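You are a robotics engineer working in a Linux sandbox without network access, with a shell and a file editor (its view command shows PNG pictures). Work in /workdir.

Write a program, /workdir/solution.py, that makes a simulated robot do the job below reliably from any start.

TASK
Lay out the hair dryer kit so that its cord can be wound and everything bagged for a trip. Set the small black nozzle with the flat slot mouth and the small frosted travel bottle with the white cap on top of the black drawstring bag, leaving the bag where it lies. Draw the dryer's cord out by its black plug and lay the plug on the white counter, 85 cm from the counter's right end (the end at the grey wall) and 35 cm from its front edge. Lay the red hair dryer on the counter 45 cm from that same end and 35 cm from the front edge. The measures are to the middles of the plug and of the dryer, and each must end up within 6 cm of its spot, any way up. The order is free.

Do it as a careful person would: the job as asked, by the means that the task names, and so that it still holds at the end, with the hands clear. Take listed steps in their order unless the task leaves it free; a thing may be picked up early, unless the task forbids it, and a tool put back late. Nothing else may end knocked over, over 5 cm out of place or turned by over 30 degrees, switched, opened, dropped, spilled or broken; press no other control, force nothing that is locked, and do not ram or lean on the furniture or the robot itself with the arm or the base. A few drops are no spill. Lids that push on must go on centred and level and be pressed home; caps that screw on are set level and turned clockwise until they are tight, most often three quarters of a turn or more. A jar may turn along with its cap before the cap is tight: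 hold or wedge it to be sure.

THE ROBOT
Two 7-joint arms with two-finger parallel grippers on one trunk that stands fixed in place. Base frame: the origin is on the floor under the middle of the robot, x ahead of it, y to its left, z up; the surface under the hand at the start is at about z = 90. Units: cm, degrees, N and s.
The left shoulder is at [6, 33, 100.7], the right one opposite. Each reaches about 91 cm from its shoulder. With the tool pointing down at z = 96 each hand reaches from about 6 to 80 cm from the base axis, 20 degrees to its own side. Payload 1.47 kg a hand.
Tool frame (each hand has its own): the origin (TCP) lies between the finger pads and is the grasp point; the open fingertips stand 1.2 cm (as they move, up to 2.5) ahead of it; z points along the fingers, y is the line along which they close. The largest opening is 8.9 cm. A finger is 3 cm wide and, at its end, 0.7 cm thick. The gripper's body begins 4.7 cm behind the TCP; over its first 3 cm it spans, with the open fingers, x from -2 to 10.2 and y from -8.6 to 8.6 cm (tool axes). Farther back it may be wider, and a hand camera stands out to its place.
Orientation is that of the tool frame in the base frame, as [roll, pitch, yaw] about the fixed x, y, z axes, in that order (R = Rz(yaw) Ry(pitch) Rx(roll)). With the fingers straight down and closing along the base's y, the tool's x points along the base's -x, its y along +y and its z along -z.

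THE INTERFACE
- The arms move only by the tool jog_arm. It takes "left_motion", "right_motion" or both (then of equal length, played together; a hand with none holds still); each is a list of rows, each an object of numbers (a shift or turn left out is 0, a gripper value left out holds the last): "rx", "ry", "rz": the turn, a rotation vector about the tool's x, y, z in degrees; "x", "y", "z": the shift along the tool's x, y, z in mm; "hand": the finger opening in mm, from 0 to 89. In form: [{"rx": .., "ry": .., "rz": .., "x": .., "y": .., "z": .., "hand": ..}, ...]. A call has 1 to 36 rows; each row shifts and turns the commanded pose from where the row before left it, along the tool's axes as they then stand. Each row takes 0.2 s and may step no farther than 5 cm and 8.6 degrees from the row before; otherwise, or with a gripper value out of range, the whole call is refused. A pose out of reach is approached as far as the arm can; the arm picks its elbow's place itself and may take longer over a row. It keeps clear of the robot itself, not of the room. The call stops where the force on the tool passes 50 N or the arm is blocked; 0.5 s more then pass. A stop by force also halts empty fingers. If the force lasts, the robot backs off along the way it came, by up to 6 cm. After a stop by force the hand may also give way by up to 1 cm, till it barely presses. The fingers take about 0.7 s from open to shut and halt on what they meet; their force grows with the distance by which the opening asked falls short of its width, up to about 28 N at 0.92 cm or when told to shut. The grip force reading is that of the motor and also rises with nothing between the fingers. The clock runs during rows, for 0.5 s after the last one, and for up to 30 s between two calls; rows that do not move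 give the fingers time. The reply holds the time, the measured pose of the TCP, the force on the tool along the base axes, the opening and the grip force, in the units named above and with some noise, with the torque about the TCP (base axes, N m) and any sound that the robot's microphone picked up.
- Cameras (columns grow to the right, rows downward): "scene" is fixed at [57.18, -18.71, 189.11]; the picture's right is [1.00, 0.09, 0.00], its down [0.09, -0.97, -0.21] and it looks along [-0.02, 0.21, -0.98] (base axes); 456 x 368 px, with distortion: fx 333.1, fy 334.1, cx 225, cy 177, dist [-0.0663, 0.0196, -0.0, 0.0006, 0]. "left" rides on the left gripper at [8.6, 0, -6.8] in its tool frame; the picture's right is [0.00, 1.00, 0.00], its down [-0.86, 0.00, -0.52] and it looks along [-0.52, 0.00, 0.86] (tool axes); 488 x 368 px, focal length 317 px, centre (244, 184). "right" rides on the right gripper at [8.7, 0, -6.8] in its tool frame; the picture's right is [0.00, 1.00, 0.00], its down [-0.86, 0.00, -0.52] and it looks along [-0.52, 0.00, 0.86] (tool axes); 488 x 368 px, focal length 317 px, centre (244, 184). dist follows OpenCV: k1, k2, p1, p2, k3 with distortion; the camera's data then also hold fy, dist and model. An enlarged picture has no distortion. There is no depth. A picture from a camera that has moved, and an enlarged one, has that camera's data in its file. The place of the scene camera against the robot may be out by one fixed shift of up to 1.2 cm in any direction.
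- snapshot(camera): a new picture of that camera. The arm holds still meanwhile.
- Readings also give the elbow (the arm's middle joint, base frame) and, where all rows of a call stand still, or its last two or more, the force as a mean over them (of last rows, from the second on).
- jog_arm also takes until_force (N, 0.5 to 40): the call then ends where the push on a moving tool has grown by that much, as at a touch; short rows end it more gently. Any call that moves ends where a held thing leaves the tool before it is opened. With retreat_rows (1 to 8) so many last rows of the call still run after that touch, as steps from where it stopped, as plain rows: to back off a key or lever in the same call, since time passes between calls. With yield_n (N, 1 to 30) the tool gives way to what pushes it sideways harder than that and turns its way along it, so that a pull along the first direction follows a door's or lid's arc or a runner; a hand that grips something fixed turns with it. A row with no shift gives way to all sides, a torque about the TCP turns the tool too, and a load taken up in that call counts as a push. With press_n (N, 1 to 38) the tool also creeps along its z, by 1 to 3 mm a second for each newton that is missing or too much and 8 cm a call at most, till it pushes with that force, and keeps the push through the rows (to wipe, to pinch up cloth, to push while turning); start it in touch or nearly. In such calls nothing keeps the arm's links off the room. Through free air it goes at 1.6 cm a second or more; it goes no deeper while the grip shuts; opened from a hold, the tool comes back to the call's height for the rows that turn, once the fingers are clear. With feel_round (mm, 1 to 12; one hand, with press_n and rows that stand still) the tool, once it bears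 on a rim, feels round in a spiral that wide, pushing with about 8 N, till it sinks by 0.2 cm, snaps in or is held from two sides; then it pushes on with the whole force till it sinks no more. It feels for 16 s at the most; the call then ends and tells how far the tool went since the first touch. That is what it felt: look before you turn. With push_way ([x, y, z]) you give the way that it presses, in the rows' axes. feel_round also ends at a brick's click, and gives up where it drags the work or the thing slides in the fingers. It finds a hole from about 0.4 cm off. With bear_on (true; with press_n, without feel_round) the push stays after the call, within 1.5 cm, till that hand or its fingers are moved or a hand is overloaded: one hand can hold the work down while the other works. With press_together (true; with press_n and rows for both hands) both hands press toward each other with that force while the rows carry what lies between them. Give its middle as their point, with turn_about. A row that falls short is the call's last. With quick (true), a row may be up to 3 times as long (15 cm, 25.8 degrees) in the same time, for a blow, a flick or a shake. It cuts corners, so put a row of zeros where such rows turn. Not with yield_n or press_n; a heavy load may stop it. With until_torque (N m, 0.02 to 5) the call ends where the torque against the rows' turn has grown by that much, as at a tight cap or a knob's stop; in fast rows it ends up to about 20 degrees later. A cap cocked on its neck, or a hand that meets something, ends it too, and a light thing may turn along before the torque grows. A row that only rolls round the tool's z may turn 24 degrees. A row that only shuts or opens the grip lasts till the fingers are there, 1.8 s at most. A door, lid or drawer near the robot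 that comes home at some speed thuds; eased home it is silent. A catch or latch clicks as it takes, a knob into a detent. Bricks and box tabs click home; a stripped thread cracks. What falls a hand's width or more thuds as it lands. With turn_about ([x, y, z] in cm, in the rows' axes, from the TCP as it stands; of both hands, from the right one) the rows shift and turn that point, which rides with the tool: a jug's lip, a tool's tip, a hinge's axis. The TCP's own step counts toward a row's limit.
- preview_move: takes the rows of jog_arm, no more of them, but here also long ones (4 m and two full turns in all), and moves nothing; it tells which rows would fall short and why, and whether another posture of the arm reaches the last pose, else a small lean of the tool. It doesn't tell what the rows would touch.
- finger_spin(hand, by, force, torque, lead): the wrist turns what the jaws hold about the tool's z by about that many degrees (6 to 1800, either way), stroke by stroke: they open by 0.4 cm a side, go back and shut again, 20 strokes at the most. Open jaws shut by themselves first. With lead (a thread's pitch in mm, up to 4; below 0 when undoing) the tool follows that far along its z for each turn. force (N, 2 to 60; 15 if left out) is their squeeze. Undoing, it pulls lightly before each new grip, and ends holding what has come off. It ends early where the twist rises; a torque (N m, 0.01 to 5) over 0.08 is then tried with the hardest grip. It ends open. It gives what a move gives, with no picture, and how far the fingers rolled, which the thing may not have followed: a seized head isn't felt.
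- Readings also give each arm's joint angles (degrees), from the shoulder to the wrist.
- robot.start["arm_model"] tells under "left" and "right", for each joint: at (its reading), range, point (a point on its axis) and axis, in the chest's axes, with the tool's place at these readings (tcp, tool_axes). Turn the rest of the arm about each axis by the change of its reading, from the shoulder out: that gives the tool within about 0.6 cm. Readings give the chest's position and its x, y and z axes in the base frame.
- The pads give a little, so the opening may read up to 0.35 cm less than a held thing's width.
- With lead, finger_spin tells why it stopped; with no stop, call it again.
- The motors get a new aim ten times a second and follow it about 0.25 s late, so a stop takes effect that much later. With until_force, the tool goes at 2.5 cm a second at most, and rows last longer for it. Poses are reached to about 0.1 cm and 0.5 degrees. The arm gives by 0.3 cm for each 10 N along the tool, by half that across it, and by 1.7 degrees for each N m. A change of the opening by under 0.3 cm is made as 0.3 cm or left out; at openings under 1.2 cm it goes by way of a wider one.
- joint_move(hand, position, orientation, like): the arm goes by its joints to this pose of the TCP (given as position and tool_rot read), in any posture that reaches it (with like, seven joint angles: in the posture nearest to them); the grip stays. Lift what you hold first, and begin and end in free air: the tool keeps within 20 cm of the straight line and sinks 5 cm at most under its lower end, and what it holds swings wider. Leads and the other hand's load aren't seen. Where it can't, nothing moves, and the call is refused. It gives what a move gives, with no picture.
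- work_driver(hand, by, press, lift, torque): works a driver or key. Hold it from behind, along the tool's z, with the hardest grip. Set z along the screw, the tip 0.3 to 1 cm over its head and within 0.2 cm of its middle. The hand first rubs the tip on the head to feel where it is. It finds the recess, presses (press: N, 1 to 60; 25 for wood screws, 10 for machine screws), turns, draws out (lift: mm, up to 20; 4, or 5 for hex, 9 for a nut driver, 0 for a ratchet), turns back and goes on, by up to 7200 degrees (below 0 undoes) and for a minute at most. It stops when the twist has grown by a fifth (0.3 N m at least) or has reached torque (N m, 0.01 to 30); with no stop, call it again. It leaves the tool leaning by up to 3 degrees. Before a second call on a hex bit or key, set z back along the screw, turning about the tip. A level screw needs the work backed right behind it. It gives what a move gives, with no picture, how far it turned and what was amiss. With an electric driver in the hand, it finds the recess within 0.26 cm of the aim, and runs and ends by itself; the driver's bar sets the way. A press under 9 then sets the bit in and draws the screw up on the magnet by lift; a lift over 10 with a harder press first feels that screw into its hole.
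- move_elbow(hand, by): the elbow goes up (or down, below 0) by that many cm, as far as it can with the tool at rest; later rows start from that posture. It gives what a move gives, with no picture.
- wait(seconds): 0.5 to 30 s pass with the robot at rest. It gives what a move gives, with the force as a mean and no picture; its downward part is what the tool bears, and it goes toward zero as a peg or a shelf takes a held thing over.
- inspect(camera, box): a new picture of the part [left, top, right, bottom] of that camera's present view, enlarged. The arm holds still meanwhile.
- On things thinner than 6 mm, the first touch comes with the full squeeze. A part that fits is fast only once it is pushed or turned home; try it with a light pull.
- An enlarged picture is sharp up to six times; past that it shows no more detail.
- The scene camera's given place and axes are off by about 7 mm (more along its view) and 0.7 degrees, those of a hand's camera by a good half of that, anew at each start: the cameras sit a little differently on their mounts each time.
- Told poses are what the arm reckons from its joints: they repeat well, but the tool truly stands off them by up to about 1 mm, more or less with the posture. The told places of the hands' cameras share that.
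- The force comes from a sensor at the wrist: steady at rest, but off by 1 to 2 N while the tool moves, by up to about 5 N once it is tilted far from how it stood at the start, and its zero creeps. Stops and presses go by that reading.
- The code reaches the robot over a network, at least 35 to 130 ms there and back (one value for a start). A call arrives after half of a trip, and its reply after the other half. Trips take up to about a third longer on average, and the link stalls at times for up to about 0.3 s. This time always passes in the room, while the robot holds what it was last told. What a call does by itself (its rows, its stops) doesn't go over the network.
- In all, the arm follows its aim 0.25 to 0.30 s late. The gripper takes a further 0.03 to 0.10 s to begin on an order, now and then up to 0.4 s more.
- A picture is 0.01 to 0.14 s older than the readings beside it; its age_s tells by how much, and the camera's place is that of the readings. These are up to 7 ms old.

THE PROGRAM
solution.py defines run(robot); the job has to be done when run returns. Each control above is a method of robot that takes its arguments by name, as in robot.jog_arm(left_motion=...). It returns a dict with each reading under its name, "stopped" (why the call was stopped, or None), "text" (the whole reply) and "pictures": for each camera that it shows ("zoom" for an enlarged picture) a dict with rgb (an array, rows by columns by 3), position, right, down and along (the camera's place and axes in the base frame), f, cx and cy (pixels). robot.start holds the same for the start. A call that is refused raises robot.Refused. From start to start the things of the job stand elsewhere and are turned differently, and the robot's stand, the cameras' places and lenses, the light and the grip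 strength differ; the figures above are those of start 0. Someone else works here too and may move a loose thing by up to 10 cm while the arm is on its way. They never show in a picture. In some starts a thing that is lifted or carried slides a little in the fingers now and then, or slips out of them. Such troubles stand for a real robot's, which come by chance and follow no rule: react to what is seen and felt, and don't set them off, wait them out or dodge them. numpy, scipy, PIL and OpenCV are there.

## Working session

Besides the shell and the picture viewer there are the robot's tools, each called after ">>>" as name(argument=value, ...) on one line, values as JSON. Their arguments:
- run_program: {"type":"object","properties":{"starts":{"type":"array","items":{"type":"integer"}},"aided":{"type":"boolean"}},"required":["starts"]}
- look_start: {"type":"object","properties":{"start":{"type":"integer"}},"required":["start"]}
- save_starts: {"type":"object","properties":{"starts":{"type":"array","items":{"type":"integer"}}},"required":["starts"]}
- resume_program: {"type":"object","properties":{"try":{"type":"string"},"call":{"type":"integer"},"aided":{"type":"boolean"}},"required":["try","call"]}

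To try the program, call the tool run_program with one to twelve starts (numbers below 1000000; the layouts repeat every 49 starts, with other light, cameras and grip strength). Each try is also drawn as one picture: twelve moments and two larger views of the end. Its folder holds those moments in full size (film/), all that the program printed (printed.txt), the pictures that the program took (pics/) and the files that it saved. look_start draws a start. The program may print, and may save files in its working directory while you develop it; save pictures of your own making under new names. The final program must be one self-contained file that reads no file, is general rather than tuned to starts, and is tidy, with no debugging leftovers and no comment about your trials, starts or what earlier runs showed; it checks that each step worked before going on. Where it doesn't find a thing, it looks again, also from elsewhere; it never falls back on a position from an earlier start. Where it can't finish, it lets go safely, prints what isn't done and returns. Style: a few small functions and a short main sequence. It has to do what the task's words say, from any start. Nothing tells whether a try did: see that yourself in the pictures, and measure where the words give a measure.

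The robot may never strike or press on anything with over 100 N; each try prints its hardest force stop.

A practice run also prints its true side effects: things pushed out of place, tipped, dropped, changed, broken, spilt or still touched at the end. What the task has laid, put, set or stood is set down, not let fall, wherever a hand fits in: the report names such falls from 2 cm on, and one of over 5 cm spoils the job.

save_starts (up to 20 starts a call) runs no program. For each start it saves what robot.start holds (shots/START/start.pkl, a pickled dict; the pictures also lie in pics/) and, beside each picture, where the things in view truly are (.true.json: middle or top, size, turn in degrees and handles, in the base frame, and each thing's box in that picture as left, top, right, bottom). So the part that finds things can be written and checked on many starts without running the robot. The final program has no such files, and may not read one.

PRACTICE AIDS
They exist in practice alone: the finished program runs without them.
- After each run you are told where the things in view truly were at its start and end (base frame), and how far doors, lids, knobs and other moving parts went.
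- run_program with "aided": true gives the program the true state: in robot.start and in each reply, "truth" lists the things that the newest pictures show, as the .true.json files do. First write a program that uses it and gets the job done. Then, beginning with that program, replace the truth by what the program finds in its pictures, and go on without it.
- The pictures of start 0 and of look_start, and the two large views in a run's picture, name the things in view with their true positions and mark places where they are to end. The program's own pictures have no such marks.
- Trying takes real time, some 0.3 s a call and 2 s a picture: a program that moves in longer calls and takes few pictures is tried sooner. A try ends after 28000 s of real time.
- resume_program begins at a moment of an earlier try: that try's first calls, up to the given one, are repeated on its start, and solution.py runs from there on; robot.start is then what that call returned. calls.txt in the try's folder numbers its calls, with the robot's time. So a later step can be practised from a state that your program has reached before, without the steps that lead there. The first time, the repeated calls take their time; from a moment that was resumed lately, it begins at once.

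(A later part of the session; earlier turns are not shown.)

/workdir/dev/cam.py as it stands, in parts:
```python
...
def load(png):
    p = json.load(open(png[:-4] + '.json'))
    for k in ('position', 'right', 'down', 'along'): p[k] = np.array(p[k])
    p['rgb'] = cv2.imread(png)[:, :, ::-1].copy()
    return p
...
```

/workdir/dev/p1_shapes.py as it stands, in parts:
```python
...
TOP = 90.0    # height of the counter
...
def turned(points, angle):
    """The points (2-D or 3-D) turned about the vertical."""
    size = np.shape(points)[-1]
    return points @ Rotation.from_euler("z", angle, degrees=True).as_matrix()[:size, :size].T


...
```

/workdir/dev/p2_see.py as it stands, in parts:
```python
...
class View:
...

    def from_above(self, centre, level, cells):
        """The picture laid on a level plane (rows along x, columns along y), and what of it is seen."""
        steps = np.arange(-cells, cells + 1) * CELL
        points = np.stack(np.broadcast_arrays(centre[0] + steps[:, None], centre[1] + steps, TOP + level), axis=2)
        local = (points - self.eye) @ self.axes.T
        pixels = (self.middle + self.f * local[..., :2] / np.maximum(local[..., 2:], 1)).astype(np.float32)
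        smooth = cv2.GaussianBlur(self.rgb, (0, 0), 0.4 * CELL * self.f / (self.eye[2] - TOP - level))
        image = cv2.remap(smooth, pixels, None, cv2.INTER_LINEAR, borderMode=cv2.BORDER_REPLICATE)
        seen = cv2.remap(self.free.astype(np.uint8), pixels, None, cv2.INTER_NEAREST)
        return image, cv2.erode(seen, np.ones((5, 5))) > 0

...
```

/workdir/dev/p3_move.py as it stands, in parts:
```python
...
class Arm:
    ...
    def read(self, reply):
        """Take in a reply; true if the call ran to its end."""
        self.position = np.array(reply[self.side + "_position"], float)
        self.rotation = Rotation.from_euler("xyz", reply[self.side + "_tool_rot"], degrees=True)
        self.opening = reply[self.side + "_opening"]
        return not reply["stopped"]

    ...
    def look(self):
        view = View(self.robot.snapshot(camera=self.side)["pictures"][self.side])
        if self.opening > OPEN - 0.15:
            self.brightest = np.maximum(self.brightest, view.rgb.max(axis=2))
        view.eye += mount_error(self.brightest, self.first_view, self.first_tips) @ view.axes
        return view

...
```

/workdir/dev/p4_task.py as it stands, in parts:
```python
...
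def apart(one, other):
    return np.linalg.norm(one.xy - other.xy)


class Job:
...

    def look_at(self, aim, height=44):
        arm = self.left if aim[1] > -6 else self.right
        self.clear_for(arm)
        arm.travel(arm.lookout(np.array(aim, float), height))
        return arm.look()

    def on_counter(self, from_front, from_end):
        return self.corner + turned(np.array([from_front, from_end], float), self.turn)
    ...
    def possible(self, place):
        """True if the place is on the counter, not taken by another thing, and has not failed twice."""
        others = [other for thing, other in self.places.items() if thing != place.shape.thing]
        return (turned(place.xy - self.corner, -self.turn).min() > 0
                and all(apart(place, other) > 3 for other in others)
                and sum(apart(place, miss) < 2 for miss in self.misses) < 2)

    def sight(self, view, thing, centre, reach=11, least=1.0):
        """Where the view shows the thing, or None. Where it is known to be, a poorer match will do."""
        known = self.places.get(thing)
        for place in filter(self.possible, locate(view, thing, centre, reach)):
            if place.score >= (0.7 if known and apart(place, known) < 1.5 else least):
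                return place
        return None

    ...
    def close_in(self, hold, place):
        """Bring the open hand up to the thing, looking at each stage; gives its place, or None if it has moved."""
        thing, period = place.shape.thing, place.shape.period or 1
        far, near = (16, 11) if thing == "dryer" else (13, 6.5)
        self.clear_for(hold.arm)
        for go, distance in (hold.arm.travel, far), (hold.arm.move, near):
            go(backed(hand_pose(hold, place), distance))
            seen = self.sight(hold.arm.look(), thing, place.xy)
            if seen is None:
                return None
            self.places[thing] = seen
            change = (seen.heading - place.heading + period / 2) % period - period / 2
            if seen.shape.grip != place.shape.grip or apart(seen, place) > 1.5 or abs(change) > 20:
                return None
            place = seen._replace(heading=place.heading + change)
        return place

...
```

>>> run_program(starts=[18,19,20,21,22,23,33,35], aided=true)

```text
start 18: the program ran to its end; ended at 257 s after 174 calls; force stops 0; side effects: none; picture: runs/020_start18/film.png
truly, at the start (base frame, cm): concentrator nozzle middle [57.3, 5.3, 92.8], turned -135.0 degrees; drawstring bag middle [75.2, 5.2, 91.2], its own corners [[63.8, 21.1, 90.1], [72.9, -6.4, 91.5], [75.8, -6.9, 92.0], [82.2, 20.0, 94.6]], 58% lying open; travel bottle middle [33.9, 25.6, 95.1], turned 157.0 degrees; hair dryer plug middle [27.6, 11.0, 90.9], turned 92.0 degrees; white counter top [49.0, 16.0, 90.0], turned -90.0 degrees; hair dryer middle [50.0, -18.6, 92.1], turned 130.0 degrees; lid middle [33.9, 25.6, 99.8], turned 157.0 degrees; hair dryer switch middle [52.0, -15.1, 94.2], slid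 to 0.0 (shut 0.0, open 2.2); hair dryer cord middle [34.1, -6.6, 90.5]; drawstring middle [75.1, -21.2, 90.5]; drawstring middle [78.1, -19.8, 90.6]
truly, at the end (base frame, cm): concentrator nozzle middle [70.8, 9.9, 93.0], turned -105.0 degrees; drawstring bag middle [75.2, 5.2, 91.2], its own corners [[63.8, 21.1, 90.2], [72.9, -6.4, 91.5], [75.8, -6.9, 92.0], [82.2, 20.0, 94.6]], 58% lying open; travel bottle middle [77.1, 10.1, 95.3], turned 146.0 degrees; hair dryer plug middle [50.0, 35.2, 90.9], turned 59.0 degrees; white counter top [49.0, 16.0, 90.0], turned -90.0 degrees; hair dryer middle [49.8, -5.2, 92.2], turned 117.0 degrees; hair dryer cord middle [40.4, 14.2, 90.7]
truly, parts that move: hair dryer switch slides from 0 (shut) to 22 (open) mm: 0 at the start, 0 to 0 on the way, 0 at the end; fan wheel turns from 0 (shut) to 360 (open) degrees: 0 at the start, -0.2 to 0 on the way, -0.2 at the end
The kit is laid out.

start 19: the program ran to its end; ended at 258 s after 173 calls; force stops 0; side effects: none; picture: runs/020_start19/film.png
truly, at the start (base frame, cm): concentrator nozzle middle [55.7, 2.7, 92.8], turned 113.0 degrees; drawstring bag middle [75.2, 0.2, 91.2], its own corners [[63.8, 16.1, 90.1], [72.9, -11.5, 91.5], [75.8, -12.0, 92.0], [82.2, 15.0, 94.6]], 58% lying open; travel bottle middle [70.3, 27.8, 95.1], turned -65.0 degrees; hair dryer plug middle [27.6, 6.0, 90.9], turned 92.0 degrees; white counter top [49.0, 11.0, 90.0], turned -90.0 degrees; hair dryer middle [50.0, -23.6, 92.1], turned 130.0 degrees; hair dryer cord middle [34.1, -11.6, 90.5]; hair dryer switch middle [52.0, -20.1, 94.2], slid to 0.0 (shut 0.0, open 2.2); lid middle [70.3, 27.8, 99.8], turned -65.0 degrees
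truly, at the end (base frame, cm): concentrator nozzle middle [69.9, 5.0, 93.0], turned 110.0 degrees; drawstring bag middle [75.2, 0.2, 91.2], its own corners [[63.8, 16.1, 90.1], [72.9, -11.5, 91.5], [75.8, -12.0, 92.0], [82.2, 15.0, 94.6]], 58% lying open; travel bottle middle [76.9, 4.4, 95.3], turned -63.0 degrees; hair dryer plug middle [50.4, 30.9, 90.9], turned 60.0 degrees; white counter top [49.0, 11.0, 90.0], turned -90.0 degrees; hair dryer middle [50.2, -9.8, 92.2], turned 117.0 degrees
truly, parts that move: hair dryer switch slides from 0 (shut) to 22 (open) mm: 0 at the start, 0 to 0 on the way, 0 at the end; fan wheel turns from 0 (shut) to 360 (open) degrees: 0 at the start, 0 to 0.5 on the way, 0.5 at the end
The kit is laid out.

start 20: the program ran to its end; ended at 263 s after 171 calls; force stops 0; side effects: none; picture: runs/020_start20/film.png
truly, at the start (base frame, cm): concentrator nozzle middle [59.1, 10.0, 92.8], turned -150.0 degrees; drawstring bag middle [80.2, 0.2, 91.2], its own corners [[68.8, 16.1, 90.1], [77.9, -11.5, 91.5], [80.8, -12.0, 92.0], [87.2, 15.0, 94.6]], 58% lying open; travel bottle middle [54.4, 31.7, 95.1], turned -28.0 degrees; hair dryer plug middle [32.6, 6.0, 90.9], turned 92.0 degrees; white counter top [54.0, 11.0, 90.0], turned -90.0 degrees; hair dryer middle [55.0, -23.6, 92.1], turned 130.0 degrees; lid middle [54.4, 31.7, 99.8], turned -28.0 degrees; hair dryer cord middle [39.1, -11.6, 90.5]; hair dryer switch middle [57.0, -20.1, 94.2], slid to 0.0 (shut 0.0, open 2.2)
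truly, at the end (base frame, cm): concentrator nozzle middle [75.5, 4.4, 93.0], turned -120.0 degrees; drawstring bag middle [80.2, 0.2, 91.2], its own corners [[68.8, 16.0, 90.2], [77.9, -11.5, 91.5], [80.8, -12.0, 92.0], [87.2, 15.0, 94.5]], 58% lying open; travel bottle middle [82.4, 4.3, 95.3], turned -31.0 degrees; hair dryer plug middle [54.8, 30.2, 90.9], turned 60.0 degrees; white counter top [54.0, 11.0, 90.0], turned -90.0 degrees; hair dryer middle [55.0, -10.4, 92.2], turned 119.0 degrees
truly, parts that move: hair dryer switch slides from 0 (shut) to 22 (open) mm: 0 at the start, 0 to 0 on the way, 0 at the end; fan wheel turns from 0 (shut) to 360 (open) degrees: 0 at the start, -0.3 to 0 on the way, -0.3 at the end
The kit is laid out.

start 21: the program ran to its end; ended at 347 s after 226 calls; force stops 0; side effects: none; picture: runs/020_start21/film.png
truly, at the start (base frame, cm): concentrator nozzle middle [47.7, 30.4, 92.8], turned -2.0 degrees; drawstring bag middle [75.2, 5.2, 91.2], its own corners [[63.8, 21.1, 90.1], [72.9, -6.5, 91.5], [75.8, -7.0, 92.0], [82.2, 20.0, 94.6]], 58% lying open; travel bottle middle [37.3, 40.5, 95.1], turned 13.0 degrees; hair dryer plug middle [27.6, 11.0, 90.9], turned 92.0 degrees; white counter top [49.0, 16.0, 90.0], turned -90.0 degrees; hair dryer middle [50.0, -18.6, 92.1], turned 130.0 degrees; lid middle [37.3, 40.5, 99.8], turned 13.0 degrees; hair dryer cord middle [34.1, -6.6, 90.5]; hair dryer switch middle [52.0, -15.1, 94.2], slid to 0.0 (shut 0.0, open 2.2)
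truly, at the end (base frame, cm): concentrator nozzle middle [70.9, 9.7, 93.0], turned -72.0 degrees; drawstring bag middle [75.2, 5.2, 91.2], its own corners [[63.8, 21.0, 90.2], [72.9, -6.5, 91.5], [75.8, -7.0, 92.0], [82.4, 20.0, 94.6]], 58% lying open; travel bottle middle [77.5, 9.6, 95.3], turned 13.0 degrees; hair dryer plug middle [50.0, 35.8, 90.9], turned 58.0 degrees; white counter top [49.0, 16.0, 90.0], turned -90.0 degrees; hair dryer middle [50.0, -4.9, 92.2], turned 118.0 degrees; hair dryer cord middle [40.5, 14.2, 90.7]
truly, parts that move: hair dryer switch slides from 0 (shut) to 22 (open) mm: 0 at the start, 0 to 0 on the way, 0 at the end; fan wheel turns from 0 (shut) to 360 (open) degrees: 0 at the start, 0 to 0.9 on the way, 0.9 at the end; outlet switch turns from -12 (shut) to 12 (open) degrees: -12 at the start, -12 to -12 on the way, -12 at the end
The kit is laid out.

start 22: the program ran to its end; ended at 252 s after 173 calls; force stops 0; side effects: none; picture: runs/020_start22/film.png
truly, at the start (base frame, cm): concentrator nozzle middle [58.1, 4.8, 92.8], turned 140.0 degrees; drawstring bag middle [75.2, -4.8, 91.2], its own corners [[63.8, 11.1, 90.1], [72.9, -16.4, 91.5], [75.8, -16.9, 92.0], [82.2, 10.0, 94.6]], 58% lying open; travel bottle middle [55.3, 28.6, 95.1], turned 73.0 degrees; hair dryer plug middle [27.6, 1.0, 90.9], turned 92.0 degrees; white counter top [49.0, 6.0, 90.0], turned -90.0 degrees; hair dryer middle [50.0, -28.6, 92.1], turned 130.0 degrees; hair dryer cord middle [34.1, -16.6, 90.5]; hair dryer switch middle [52.0, -25.1, 94.2], slid to 0.0 (shut 0.0, open 2.2); lid middle [55.3, 28.6, 99.8], turned 73.0 degrees
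truly, at the end (base frame, cm): concentrator nozzle middle [70.6, -0.7, 93.1], turned 106.0 degrees; drawstring bag middle [75.2, -4.8, 91.2], its own corners [[63.8, 11.1, 90.1], [72.9, -16.4, 91.5], [75.8, -16.9, 92.0], [82.2, 10.0, 94.6]], 58% lying open; travel bottle middle [77.1, -0.4, 95.3], turned 72.0 degrees; hair dryer plug middle [50.7, 26.4, 90.9], turned 58.0 degrees; white counter top [49.0, 6.0, 90.0], turned -90.0 degrees; hair dryer middle [50.4, -14.8, 92.1], turned 114.0 degrees
truly, parts that move: hair dryer switch slides from 0 (shut) to 22 (open) mm: 0 at the start, 0 to 0 on the way, 0 at the end; fan wheel turns from 0 (shut) to 360 (open) degrees: 0 at the start, 0 to 0.9 on the way, 0.9 at the end
The kit is laid out.

start 23: the program ran to its end; ended at 250 s after 169 calls; force stops 0; side effects: none; picture: runs/020_start23/film.png
truly, at the start (base frame, cm): concentrator nozzle middle [52.9, 1.4, 92.8], turned 92.0 degrees; drawstring bag middle [75.2, 5.2, 91.2], its own corners [[63.8, 21.1, 90.1], [72.9, -6.5, 91.5], [75.8, -7.0, 92.0], [82.2, 20.0, 94.6]], 58% lying open; travel bottle middle [46.7, 18.0, 95.1], turned -12.0 degrees; hair dryer plug middle [27.6, 11.0, 90.9], turned 92.0 degrees; white counter top [49.0, 16.0, 90.0], turned -90.0 degrees; hair dryer middle [50.0, -18.6, 92.1], turned 130.0 degrees; lid middle [46.7, 18.0, 99.8], turned -12.0 degrees; hair dryer cord middle [34.1, -6.6, 90.5]; hair dryer switch middle [52.0, -15.1, 94.2], slid to 0.0 (shut 0.0, open 2.2)
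truly, at the end (base frame, cm): concentrator nozzle middle [70.8, 9.8, 93.0], turned 98.0 degrees; drawstring bag middle [75.2, 5.2, 91.2], its own corners [[63.8, 21.0, 90.2], [72.9, -6.4, 91.5], [75.8, -6.9, 92.0], [82.2, 20.0, 94.6]], 58% lying open; travel bottle middle [77.4, 9.7, 95.3], turned -21.0 degrees; hair dryer plug middle [50.1, 35.8, 90.9], turned 62.0 degrees; white counter top [49.0, 16.0, 90.0], turned -90.0 degrees; hair dryer middle [50.3, -5.1, 92.1], turned 118.0 degrees; hair dryer cord middle [41.4, 15.5, 90.7]
truly, parts that move: hair dryer switch slides from 0 (shut) to 22 (open) mm: 0 at the start, 0 to 0 on the way, 0 at the end; fan wheel turns from 0 (shut) to 360 (open) degrees: 0 at the start, 0 to 0.5 on the way, 0.5 at the end
The kit is laid out.

start 33: the program ran to its end; ended at 254 s after 171 calls; force stops 0; side effects: none; picture: runs/020_start33/film.png
truly, at the start (base frame, cm): concentrator nozzle middle [64.2, 18.3, 92.8], turned -175.0 degrees; drawstring bag middle [80.2, 0.2, 91.2], its own corners [[68.8, 16.1, 90.1], [77.9, -11.5, 91.5], [80.8, -12.0, 92.0], [87.2, 15.0, 94.6]], 58% lying open; travel bottle middle [43.8, 32.3, 95.1], turned -95.0 degrees; hair dryer plug middle [32.6, 6.0, 90.9], turned 92.0 degrees; white counter top [54.0, 11.0, 90.0], turned -90.0 degrees; hair dryer middle [55.0, -23.6, 92.1], turned 130.0 degrees; hair dryer cord middle [39.1, -11.6, 90.5]; hair dryer switch middle [57.0, -20.1, 94.2], slid to 0.0 (shut 0.0, open 2.2); outlet switch middle [59.6, 79.5, 101.7], turned to -12.0 degrees (shut -12.0, open 12.0); lid middle [43.8, 32.3, 99.8], turned -95.0 degrees
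truly, at the end (base frame, cm): concentrator nozzle middle [76.0, 4.8, 93.0], turned -114.0 degrees; drawstring bag middle [80.2, 0.2, 91.2], its own corners [[68.8, 16.0, 90.2], [77.9, -11.4, 91.5], [80.8, -12.0, 92.0], [87.4, 15.0, 94.5]], 58% lying open; travel bottle middle [82.5, 4.4, 95.3], turned -85.0 degrees; hair dryer plug middle [55.1, 30.4, 90.9], turned 60.0 degrees; white counter top [54.0, 11.0, 90.0], turned -90.0 degrees; hair dryer middle [54.9, -10.1, 92.2], turned 119.0 degrees
truly, parts that move: hair dryer switch slides from 0 (shut) to 22 (open) mm: 0 at the start, 0 to 0 on the way, 0 at the end; outlet switch turns from -12 (shut) to 12 (open) degrees: -12 at the start, -12 to -12 on the way, -12 at the end; fan wheel turns from 0 (shut) to 360 (open) degrees: 0 at the start, 0 to 0 on the way, 0 at the end
The kit is laid out.

start 35: the program ran to its end; ended at 285 s after 177 calls; force stops 0; side effects: none; picture: runs/020_start35/film.png
truly, at the start (base frame, cm): concentrator nozzle middle [64.6, -11.6, 92.8], turned -8.0 degrees; drawstring bag middle [80.2, -4.8, 91.2], its own corners [[68.8, 11.1, 90.1], [77.9, -16.5, 91.5], [80.8, -17.0, 92.0], [87.2, 10.0, 94.6]], 58% lying open; travel bottle middle [69.2, 18.4, 95.1], turned -164.0 degrees; hair dryer plug middle [32.6, 1.0, 90.9], turned 92.0 degrees; white counter top [54.0, 6.0, 90.0], turned -90.0 degrees; hair dryer middle [55.0, -28.6, 92.1], turned 130.0 degrees; hair dryer cord middle [39.1, -16.6, 90.5]; hair dryer switch middle [57.0, -25.1, 94.2], slid to 0.0 (shut 0.0, open 2.2)
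truly, at the end (base frame, cm): concentrator nozzle middle [75.1, -0.2, 93.0], turned -71.0 degrees; drawstring bag middle [80.2, -4.8, 91.2], its own corners [[68.8, 11.0, 90.2], [77.9, -16.5, 91.5], [80.8, -17.0, 92.0], [87.3, 10.0, 94.6]], 58% lying open; travel bottle middle [82.4, -0.1, 95.3], turned -163.0 degrees; hair dryer plug middle [55.2, 25.8, 90.9], turned 63.0 degrees; white counter top [54.0, 6.0, 90.0], turned -90.0 degrees; hair dryer middle [55.0, -14.6, 92.2], turned 116.0 degrees
truly, parts that move: hair dryer switch slides from 0 (shut) to 22 (open) mm: 0 at the start, 0 to 0 on the way, 0 at the end; fan wheel turns from 0 (shut) to 360 (open) degrees: 0 at the start, 0 to 0 on the way, 0 at the end; outlet switch turns from -12 (shut) to 12 (open) degrees: -12 at the start, -12 to -12 on the way, -12 at the end
The kit is laid out.
```

```bash
cd /workdir && python3 dev/brief.py 020
```

```text
===== 020_start18 174 257.2 s joint_move counter [15.0, -50.5] 0.0 | p4.12 c4.12 b[77.2,9.9,97.8]147/0 rel97.2 b[77.1,10.1,95.3]146/0 | p6.33 c6.33 n[70.9,10.0,95.3]-105/1 rel95.2 n[70.8,9.9,93.0]-105/2 | p3.55 c3.52 d[49.9,-5.3,94.5]117/98 p[26.0,13.7,90.9]121/93 touch95.82 touch93.73 touch93.69 rel93.7 d[49.9,-5.2,92.4]117/98 | p3.35 c3.35 p[49.7,34.7,93.3]65/103 touch92.74 touch92.74 touch92.72 rel92.7 p[50.0,35.2,90.9]59/93
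 cpu 43 lowest {'dryer': 1.5, 'nozzle': 1.32, 'bottle': 1.59, 'plug': 1.18}
===== 020_start19 173 258.0 s joint_move counter [15.2, -54.7] 0.0 | p4.15 c4.15 b[76.9,4.5,97.5]-65/0 rel97.2 b[76.9,4.4,95.3]-63/1 | p6.33 c6.33 n[70.0,5.0,95.2]110/1 rel95.0 n[69.9,5.0,93.0]110/2 | p3.55 c3.55 d[50.3,-9.9,94.4]117/98 p[26.0,8.2,90.8]126/93 touch95.65 touch93.64 rel93.5 d[50.3,-9.8,92.3]116/98 | p3.35 c3.35 p[50.2,30.3,93.4]65/93 touch92.73 touch92.74 touch92.74 rel92.7 p[50.4,30.9,90.9]60/93
 cpu 41 lowest {'dryer': 1.57, 'nozzle': 1.31, 'bottle': 1.76, 'plug': 1.18}
===== 020_start20 171 263.0 s joint_move counter [20.0, -55.3] 0.0 | p4.12 c4.07 b[82.3,4.3,97.6]-31/0 rel97.2 b[82.4,4.3,95.3]-31/0 | p6.31 c6.31 n[75.5,4.4,95.2]-120/0 rel95.0 n[75.5,4.4,93.0]-120/2 | p3.56 c3.56 d[55.0,-10.2,94.7]117/98 p[31.1,8.2,90.9]126/93 rel93.3 d[55.0,-10.3,92.3]117/98 | p3.36 c3.36 p[54.7,29.7,93.4]65/94 touch92.83 touch92.83 touch92.83 rel92.8 p[54.8,30.2,90.9]60/93
 cpu 45 lowest {'dryer': 1.51, 'nozzle': 1.31, 'bottle': 1.51, 'plug': 1.16}
===== 020_start21 223 346.5 s joint_move counter [15.0, -49.9] 0.0
  see @28 h44 r24 bottle OK 0 [18.7, 27.2] -3 score 0.92 err 22.9 dh 0 next 1.19
  see @30 h32 r11 bottle NO 1 [10.1, 31.4] 0 score 0.96 err 28.7 dh -13 next 0.89
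  see @32 h31 r11 bottle OK 0 [15.6, 30.9] -6 score 1.02 err 23.8 dh 0 next 0.96
!! refused joint_move it found no way there; nothing moved
!! @34 right hand out of reach, approached as far as the arm can: row 23 (row 23: the arm would meet the other arm; short by 2.9 cm and 3.0 degrees)
!! short @34 right [9.9, 23.5, 115.0] 54 45 by 3.1 cm 3.6 deg {}
!! @35 right hand out of reach, approached as far as the arm can: row 1 (row 1: the arm would meet the other arm; short by 2.5 cm and 1.0 degrees)
!! short @35 right [9.9, 23.5, 106.2] 54 45 by 9.8 cm 3.6 deg {}
  see @36 h36 r11 bottle NO 0 [12.2, 36.0] -9 score 0.93 err 25.5 dh 0 next 0.52
  see @41 h32 r11 bottle NO 1 [4.3, 27.0] 255 score 1.00 err 35.7 dh -118 next 0.97
  see @43 h32 r11 bottle OK 0 [15.1, 37.1] -9 score 1.18 err 22.5 dh 0 next 0.84
!! refused joint_move it found no way there; nothing moved
!! @45 right hand out of reach, approached as far as the arm can: row 25 (row 25: the arm would meet the other arm; short by 2.3 cm and 2.0 degrees)
!! short @45 right [9.1, 29.9, 115.0] 51 45 by 2.4 cm 2.2 deg {}
!! @46 right hand out of reach, approached as far as the arm can: row 1 (row 1: the arm would meet the other arm; short by 2.2 cm and 1.0 degrees)
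!! short @46 right [9.1, 29.9, 106.2] 51 45 by 9.1 cm 2.2 deg {}
  see @47 h36 r11 bottle NO 1 [9.6, 43.8] 165 score 0.74 err 27.9 dh 152 next 0.55
  see @52 h32 r11 bottle OK 0 [15.4, 36.0] -6 score 0.86 err 22.4 dh 0 next 1.27
!! refused joint_move it found no way there; nothing moved
!! @54 right hand out of reach, approached as far as the arm can: row 24 (row 24: the arm would meet the robot's body; short by 1.8 cm and 2.0 degrees
!! short @54 right [9.8, 28.6, 115.0] 54 45 by 4.6 cm 4.6 deg {}
!! @55 right hand out of reach, approached as far as the arm can: row 1 (row 1: the arm would meet the other arm; short by 2.6 cm and 1.0 degrees)
!! short @55 right [9.8, 28.6, 106.2] 54 45 by 10.5 cm 4.6 deg {}
  see @56 h36 r11 bottle NO 0 [12.2, 37.6] 9 score 0.66 err 25.2 dh 0 next 0.57
  see @61 h31 r11 bottle OK 0 [21.6, 46.9] 9 score 1.26 err 17.0 dh 0 next 1.24
  see @65 h27 r11 bottle NO 1 [13.3, 51.9] 87 score 1.61 err 26.6 dh 74 next 0.69
  see @72 h32 r11 bottle NO 1 [12.7, 39.3] 252 score 0.88 err 24.6 dh -121 next 0.68
  see @75 h32 r11 bottle NO 1 [11.1, 41.2] 69 score 0.88 err 26.3 dh 56 next 0.50 | p4.08 c4.08 b[77.5,9.7,97.6]13/0 rel97.3 b[77.5,9.6,95.3]13/1 | p6.32 c6.32 n[71.0,9.6,95.3]-72/1 rel95.0 n[70.9,9.7,93.0]-72/2 | p3.56 c3.56 d[50.0,-4.9,94.7]117/98 p[25.6,13.9,90.8]123/93 rel93.3 d[50.0,-5.0,92.3]118/98 | p3.35 c3.35 p[49.8,35.2,93.2]64/100 touch92.82 touch92.82 touch92.82 rel92.8 p[50.0,35.8,90.9]58/93
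 cpu 62 lowest {'dryer': 1.46, 'nozzle': 1.29, 'bottle': 0.86, 'plug': 1.18}
===== 020_start22 173 252.2 s joint_move counter [15.2, -60.0] 0.0 | p4.12 c4.12 b[77.1,-0.4,97.6]72/0 rel97.2 b[77.1,-0.3,95.3]72/0 | p6.32 c6.28 n[70.8,-0.6,95.4]107/4 rel95.0 n[70.6,-0.7,93.1]106/5 | p3.56 c3.56 d[50.2,-15.1,94.6]117/98 p[26.2,3.1,90.8]126/93 touch95.77 touch93.5 touch93.48 rel93.5 d[50.3,-15.1,92.3]116/98 | p3.36 c3.36 p[50.0,25.1,93.3]66/98 touch92.8 touch92.8 touch92.8 rel92.8 p[50.7,26.4,90.9]58/93
 cpu 41 lowest {'dryer': 1.52, 'nozzle': 1.31, 'bottle': 2.0, 'plug': 1.17}
===== 020_start23 169 249.9 s joint_move counter [15.2, -50.0] 0.0 | p4.19 c4.12 b[77.3,9.7,97.7]-21/0 rel97.2 b[77.4,9.7,95.3]-21/0 | p6.32 c6.32 n[70.9,9.8,95.3]112/0 rel94.9 n[70.8,9.8,93.0]98/2 | p3.56 c3.56 d[50.2,-5.0,94.6]117/98 p[26.1,13.3,90.9]124/93 rel93.4 d[50.3,-5.2,92.3]118/98 | p3.37 c3.37 p[49.9,35.2,93.4]68/93 touch92.77 touch92.77 touch92.77 rel92.8 p[50.1,35.8,90.9]62/93
 cpu 43 lowest {'dryer': 1.5, 'nozzle': 1.28, 'bottle': 1.67, 'plug': 1.17}
===== 020_start33 171 254.0 s joint_move counter [20.0, -55.0] 0.0 | p4.16 c4.16 b[82.4,4.7,97.5]-85/0 rel97.2 b[82.5,4.4,95.3]-85/0 | p6.34 c6.34 n[76.1,4.7,95.0]-114/1 rel95.0 n[76.0,4.8,93.0]-114/2 | p3.55 c3.55 d[54.9,-9.9,94.6]117/98 p[30.5,8.8,90.8]123/93 rel93.3 d[55.0,-10.0,92.2]118/98 | p3.36 c3.36 p[55.0,30.0,93.4]64/93 touch92.78 touch92.78 touch92.77 rel92.8 p[55.1,30.4,90.9]60/93
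 cpu 46 lowest {'dryer': 1.5, 'nozzle': 1.26, 'bottle': 1.53, 'plug': 1.2}
===== 020_start35 177 284.5 s joint_move counter [20.0, -59.8] 0.0 | p4.05 c4.05 b[82.4,-0.1,97.6]-164/0 rel97.2 b[82.4,-0.1,95.3]-163/0 | p6.33 c6.33 n[75.2,-0.2,95.1]-71/1 rel95.0 n[75.1,-0.2,93.0]-71/1 | p3.57 c3.57 d[55.0,-14.7,94.5]117/98 p[30.6,3.8,90.8]124/93 touch95.7 touch93.6 rel93.5 d[55.0,-14.7,92.3]116/98 | p3.36 c3.36 p[55.1,25.1,93.3]70/93 touch92.81 touch92.81 touch92.81 rel92.8 p[55.2,25.8,90.9]63/93
 cpu 41 lowest {'dryer': 1.54, 'nozzle': 1.28, 'bottle': 1.46, 'plug': 1.16}
```

View /workdir/runs/020_start21/film.png

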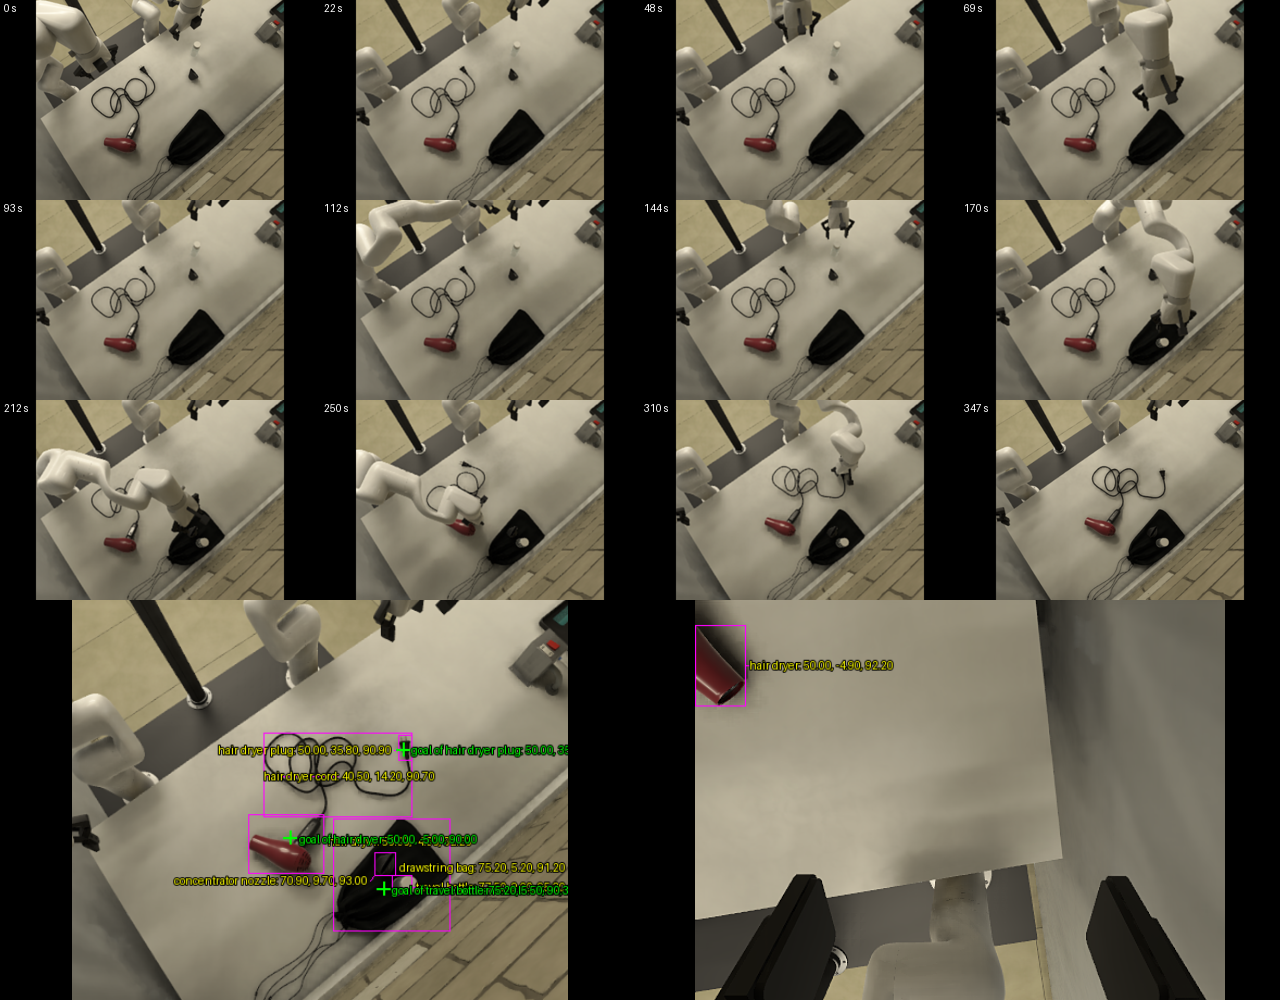

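```bash
cd /workdir && ls runs/020_start21/pics | head -80 | tr '\n' ' '; sed -n 1,60p runs/020_start21/log.txt | cut -c1-160; cat dev/lib.py dev/mont.py
```

```text
000_left.json 000_left.png 000_right.json 000_right.png 000_scene.json 000_scene.png 004_right.json 004_right.png 006_right.json 006_right.png 010_left.json 010_left.png 015_right.json 015_right.png 020_left.json 020_left.png 024_left.json 024_left.png 028_left.json 028_left.png 030_left.json 030_left.png 032_left.json 032_left.png 035_left.json 035_left.png 037_left.json 037_left.png 040_left.json 040_left.png 046_right.json 046_right.png 050_left.json 050_left.png 052_left.json 052_left.png 054_left.json 054_left.png 061_right.json 061_right.png 065_left.json 065_left.png 067_left.json 067_left.png 074_right.json 074_right.png 078_left.json 078_left.png 080_left.json 080_left.png 085_right.json 085_right.png 090_left.json 090_left.png 093_left.json 093_left.png 097_left.json 097_left.png 100_left.json 100_left.png 104_left.json 104_left.png 108_left.json 108_left.png 111_left.json 111_left.png 121_left.json 121_left.png 130_left.json 130_left.png 133_left.json 133_left.png 136_left.json 136_left.png 140_left.json 140_left.png 145_right.json 145_right.png 148_right.json 148_right.png    true @3 bottle [37.3, 40.5, 95.1] 13.0 0
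   true @3 nozzle [47.7, 30.4, 92.8] -2.0 0
   true @3 dryer [50.0, -18.6, 92.1] 130.0 98
   true @3 plug [27.6, 11.0, 90.9] 92.0 93
counter [15.0, -49.9] 0.0
  see @8 h44 r24 dryer OK 0 [49.8, -18.6] 117 score 1.90 err 0.2 dh -1 next 1.05
  see @12 h32 r11 dryer OK 0 [50.0, -18.6] 120 score 1.69 err 0.0 dh 1 next 0.83
  see @16 h44 r24 nozzle OK 0 [47.9, 30.6] 87 score 1.38 err 0.2 dh -1 next 0.96
  see @19 h32 r11 nozzle OK 0 [47.9, 30.6] 87 score 1.41 err 0.2 dh -1 next 0.00
bag True ([75.3, 8.8], 506)
  see @26 h44 r24 bottle NO 1 [44.8, 3.1] 93 score 0.47 err 38.2 dh 80 next 0.45
  see @28 h44 r24 bottle OK 0 [18.7, 27.2] -3 score 0.92 err 22.9 dh 0 next 1.19
  see @30 h32 r11 bottle NO 1 [10.1, 31.4] 0 score 0.96 err 28.7 dh -13 next 0.89
  see @32 h31 r11 bottle OK 0 [15.6, 30.9] -6 score 1.02 err 23.8 dh 0 next 0.96
plan bottle right tilt 45 az 54 -> [77.5, 9.8] 34 strain 0.2 0.0 clear 17.8 20.7
!! refused joint_move it found no way there; nothing moved
!! @34 right hand out of reach, approached as far as the arm can: row 23 (row 23: the arm would meet the other arm; short by 2.9 cm and 3.0 degrees)
!! short @34 right [9.9, 23.5, 115.0] 54 45 by 3.1 cm 3.6 deg {}
!! @35 right hand out of reach, approached as far as the arm can: row 1 (row 1: the arm would meet the other arm; short by 2.5 cm and 1.0 degrees)
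!! short @35 right [9.9, 23.5, 106.2] 54 45 by 9.8 cm 3.6 deg {}
  see @36 h36 r11 bottle NO 0 [12.2, 36.0] -9 score 0.93 err 25.5 dh 0 next 0.52
bag True ([75.3, 8.8], 505)
  see @41 h32 r11 bottle NO 1 [4.3, 27.0] 255 score 1.00 err 35.7 dh -118 next 0.97
  see @43 h32 r11 bottle OK 0 [15.1, 37.1] -9 score 1.18 err 22.5 dh 0 next 0.84
plan bottle right tilt 45 az 51 -> [77.5, 9.8] 31 strain 0.2 0.0 clear 18.6 20.2
!! refused joint_move it found no way there; nothing moved
!! @45 right hand out of reach, approached as far as the arm can: row 25 (row 25: the arm would meet the other arm; short by 2.3 cm and 2.0 degrees)
!! short @45 right [9.1, 29.9, 115.0] 51 45 by 2.4 cm 2.2 deg {}
!! @46 right hand out of reach, approached as far as the arm can: row 1 (row 1: the arm would meet the other arm; short by 2.2 cm and 1.0 degrees)
!! short @46 right [9.1, 29.9, 106.2] 51 45 by 9.1 cm 2.2 deg {}
  see @47 h36 r11 bottle NO 1 [9.6, 43.8] 165 score 0.74 err 27.9 dh 152 next 0.55
bag True ([75.4, 8.8], 506)
  see @52 h32 r11 bottle OK 0 [15.4, 36.0] -6 score 0.86 err 22.4 dh 0 next 1.27
plan bottle right tilt 45 az 54 -> [77.6, 9.8] 34 strain 0.2 0.1 clear 18.4 20.8
!! refused joint_move it found no way there; nothing moved
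!! @54 right hand out of reach, approached as far as the arm can: row 24 (row 24: the arm would meet the robot's body; short by 1.8 cm and 2.0 degrees)
!! short @54 right [9.8, 28.6, 115.0] 54 45 by 4.6 cm 4.6 deg {}
!! @55 right hand out of reach, approached as far as the arm can: row 1 (row 1: the arm would meet the other arm; short by 2.6 cm and 1.0 degrees)
!! short @55 right [9.8, 28.6, 106.2] 54 45 by 10.5 cm 4.6 deg {}
  see @56 h36 r11 bottle NO 0 [12.2, 37.6] 9 score 0.66 err 25.2 dh 0 next 0.57
bag True ([75.3, 8.7], 505)
  see @61 h31 r11 bottle OK 0 [21.6, 46.9] 9 score 1.26 err 17.0 dh 0 next 1.24
plan bottle right tilt 45 az 69 -> [77.5, 9.7] 29 strain 0.0 0.0 clear 19.0 19.9
  see @65 h27 r11 bottle NO 1 [13.3, 51.9] 87 score 1.61 err 26.6 dh 74 next 0.69
bag True ([75.2, 8.8], 502)
  see @72 h32 r11 bottle NO 1 [12.7, 39.3] 252 score 0.88 err 24.6 dh -121 next 0.68
  see @75 h32 r11 bottle NO 1 [11.1, 41.2] 69 score 0.88 err 26.3 dh 56 next 0.50
  see @78 h44 r24 bottle OK 0 [37.2, 40.8] -3 score 2.65 err 0.3 dh 0 next 1.11
  see @81 h32 r11 bottle OK 0 [37.2, 40.9] -3 score 1.98 err 0.4 dh 0 next 0.57
plan bottle left tilt 35 az -33 -> [77.4, 9.8] -33 strain 0.5 0.0 clear 6.9 22.4
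  see @85 h28 r11 bottle OK 0 [37.2, 40.8] 3 score 2.32 err 0.3 dh 0 next 0.90
  see @87 h22 r11 bottle OK 0 [37.4, 40.8] 9 score 1.79 err 0.3 dh 0 next 0.53
pick @92 bottle True opening 4.08 [37.1, 40.8, 99.5]
carry @94 True opening 4.08 [77.2, 9.8, 99.5]
   true @95 bottle [77.5, 9.7, 97.6] 13.0 0
  release at [77.3, 9.8, 97.3] from 4.08
   true @103 bottle [77.5, 9.6, 95.3] 13.0 1
bag True ([75.3, 8.8], 505)
  see @106 h32 r11 bottle OK 0 [77.4, 9.8] -3 score 2.90 err 0.2 dh 0 next 0.45
bag True ([75.3, 8.8], 508)
import sys, json, glob, os, cv2, numpy as np
sys.path.insert(0, '/workdir/dev'); 
src = ''.join(open('/workdir/dev/%s.py' % f).read() for f in ('p1_shapes', 'p2_see', 'p3_move', 'p4_task'))
exec(compile(src, 'sol', 'exec'))
import cam
NAME = {'bottle': 'travel bottle', 'nozzle': 'concentrator nozzle', 'dryer': 'hair dryer', 'plug': 'hair dryer plug'}
OFF = {'bottle': 0, 'nozzle': -90, 'dryer': -11.5, 'plug': -90}
def frames(run):
    """(png, picture, truth dict) for each snapshot of an aided run"""
    log = json.load(open(run + '/truthlog.json')); out = []
    pics = [f for f in sorted(glob.glob(run + '/pics/*.png')) if 'scene' not in f]
    P = [(f, cam.load(f)) for f in pics]
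    for e in log:
        f, p = min(P, key=lambda fp: np.linalg.norm(fp[1]['position'] - e['eye']) + 1e-4 * abs(int(os.path.basename(fp[0])[:3]) - e['call']))
        out.append((f, p, {t['name']: t for t in e['truth']}, e['call']))
    return out
def overlay(p, place, im=None, col=(0, 255, 0), k=1):
    im = cv2.resize(p['rgb'][:, :, ::-1], None, fx=k, fy=k, interpolation=cv2.INTER_CUBIC) if im is None else im
    m = np.zeros(im.shape[:2], np.uint8)
    for rings in place.shape.rings:
        uv = np.rint(((cam.project(p, in_room(place, rings)) + .5) * k - .5) * 16).astype(np.int32)
        for part in np.hstack([uv[:-1], uv[1:]]): cv2.fillConvexPoly(m, cv2.convexHull(np.ascontiguousarray(part)), 1, shift=4)
    cv2.drawContours(im, cv2.findContours(m, cv2.RETR_LIST, cv2.CHAIN_APPROX_NONE)[0], -1, col, 1)
    return im
import sys,cv2,numpy as np
out=sys.argv[1]; cols=int(sys.argv[2]); ims=[]
for f in sys.argv[3:]:
    im=cv2.imread(f); im=cv2.resize(im,(488,368)) if im.shape[:2]!=(368,488) else im
    cv2.putText(im,'/'.join(f.split('/')[-3::2])[-34:],(4,16),0,0.5,(0,255,255),1); ims.append(im)
while len(ims)%cols: ims.append(ims[0]*0)
cv2.imwrite(out,np.vstack([np.hstack(ims[i:i+cols]) for i in range(0,len(ims),cols)]))
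```

```bash
cd /workdir && P=runs/020_start21/pics; python3 dev/mont.py /tmp/m.png 3 $P/035_left.png $P/037_left.png $P/040_left.png $P/046_right.png $P/052_left.png $P/054_left.png $P/080_left.png $P/085_right.png $P/100_left.png
```

```text
(no output)
```

View /tmp/m.png

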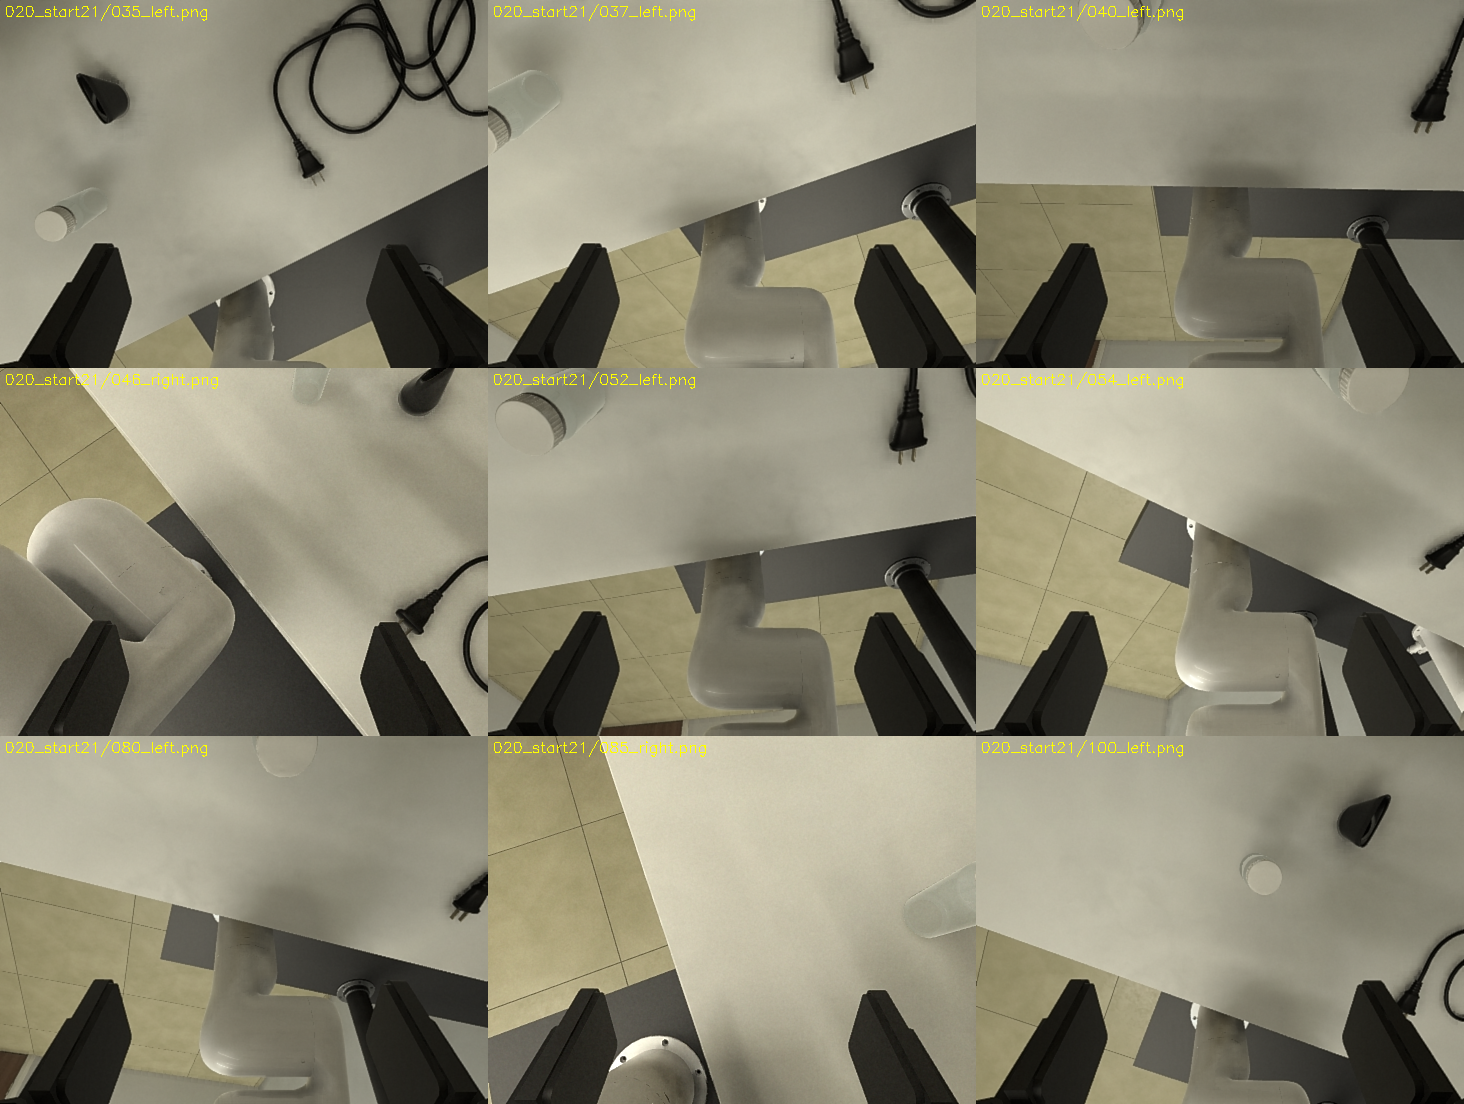

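```bash
cd /workdir && nproc && python3 - <<'E'
import json,glob,numpy as np
R={}
for f in sorted(glob.glob('shots/*/pics/*scene*.true.json')):
    T=json.load(open(f)); T=T if isinstance(T,list) else T.get('things',T)
    T={t['name']:t for t in T}
    c=T.get('white counter')
    if not c: continue
    c=np.array(c.get('top') or c.get('centre'))[:2]-(34,66)
    for n in ('travel bottle','concentrator nozzle','hair dryer plug','hair dryer','drawstring bag'):
        if n in T: R.setdefault(n,[]).append(np.array(T[n]['centre'][:2])-c)
for n,v in R.items(): v=np.array(v); print(n,len(v),v.min(0),v.max(0))
print(np.round(np.array(R['travel bottle'])).astype(int).tolist())
print(np.round(np.array(R['concentrator nozzle'])).astype(int).tolist())
E
python3 - <<'E'
import re
p='/workdir/dev/p2_see.py'; s=open(p).read()
s=s.replace('''    def from_above(self, centre, level, cells):''','''    def keep_to_counter(self, corner, turn):
        """Leave out what shows beyond the counter's front edge and right end."""
        pixels = np.dstack(np.indices(self.free.shape)[::-1])
        rays = (pixels - self.middle) / self.f @ self.axes[:2] + self.axes[2]
        ground = self.eye[:2] + rays[..., :2] * (TOP - self.eye[2]) / np.minimum(rays[..., 2:], -0.01)
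        self.free &= turned(ground - corner, -turn).min(axis=2) > 0.7

    def from_above(self, centre, level, cells):''')
open(p,'w').write(s)
p='/workdir/dev/p4_task.py'; s=open(p).read()
s=s.replace('''    def look_at(self, aim, height=44):''','''    def look(self, arm):
        view = arm.look()
        if self.corner is not None:
            view.keep_to_counter(self.corner, self.turn)
        return view

    def look_at(self, aim, height=44):''')
s=s.replace('''        return arm.look()

    def on_counter''','''        return self.look(arm)

    def on_counter''')
s=s.replace("self.sight(hold.arm.look(), thing","self.sight(self.look(hold.arm), thing")
s=s.replace('''        """True if the place is on the counter, not taken by another thing, and has not failed twice."""''','''        """True if the place is not taken by another thing and has not failed twice."""''')
s=s.replace('''        return (turned(place.xy - self.corner, -self.turn).min() > 0
                and all(apart(place, other) > 3 for other in others)
                and sum(apart(place, miss) < 2 for miss in self.misses) < 2)''','''        return all(apart(place, other) > 3 for other in others) and sum(apart(place, miss) < 2 for miss in self.misses) < 2''')
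open(p,'w').write(s)
E
grep -n "look(" dev/p4_task.py
```

```text
2
travel bottle 52 [11.5 49.6] [55.3 90.5]
concentrator nozzle 52 [23.1 48.4] [46.6 80.4]
hair dryer plug 52 [12.6 61. ] [12.6 61. ]
hair dryer 52 [35.  31.4] [35.  31.4]
drawstring bag 52 [60.2 55.2] [60.2 55.2]
[[29, 85], [13, 69], [17, 79], [46, 52], [35, 90], [23, 86], [24, 87], [43, 68], [36, 74], [31, 86], [35, 89], [19, 76], [55, 83], [18, 77], [34, 87], [22, 90], [40, 89], [32, 68], [38, 71], [14, 71], [31, 66], [32, 79], [19, 67], [17, 77], [26, 90], [27, 84], [21, 89], [34, 75], [24, 87], [26, 70], [49, 78], [32, 82], [22, 84], [37, 74], [25, 64], [45, 78], [22, 76], [12, 71], [41, 62], [27, 66], [34, 74], [45, 56], [27, 83], [21, 72], [29, 85], [41, 80], [13, 69], [41, 50], [26, 67], [21, 65], [24, 87], [43, 66]]
[[38, 52], [26, 68], [42, 62], [34, 72], [37, 70], [42, 70], [44, 73], [32, 78], [25, 71], [47, 76], [42, 53], [42, 55], [41, 58], [33, 66], [39, 65], [33, 80], [43, 65], [38, 51], [43, 60], [44, 59], [26, 77], [24, 71], [42, 74], [42, 60], [23, 74], [43, 71], [31, 70], [39, 64], [44, 73], [38, 62], [45, 48], [44, 58], [24, 68], [28, 75], [39, 49], [24, 73], [41, 67], [42, 62], [42, 68], [41, 58], [26, 70], [23, 70], [40, 58], [42, 65], [38, 52], [25, 67], [26, 68], [24, 71], [36, 71], [44, 52], [44, 73], [43, 52]]
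34:    def look(self, arm):
35:        view = arm.look()
44:        return self.look(arm)
193:            seen = self.sight(self.look(hold.arm), thing, place.xy)
```

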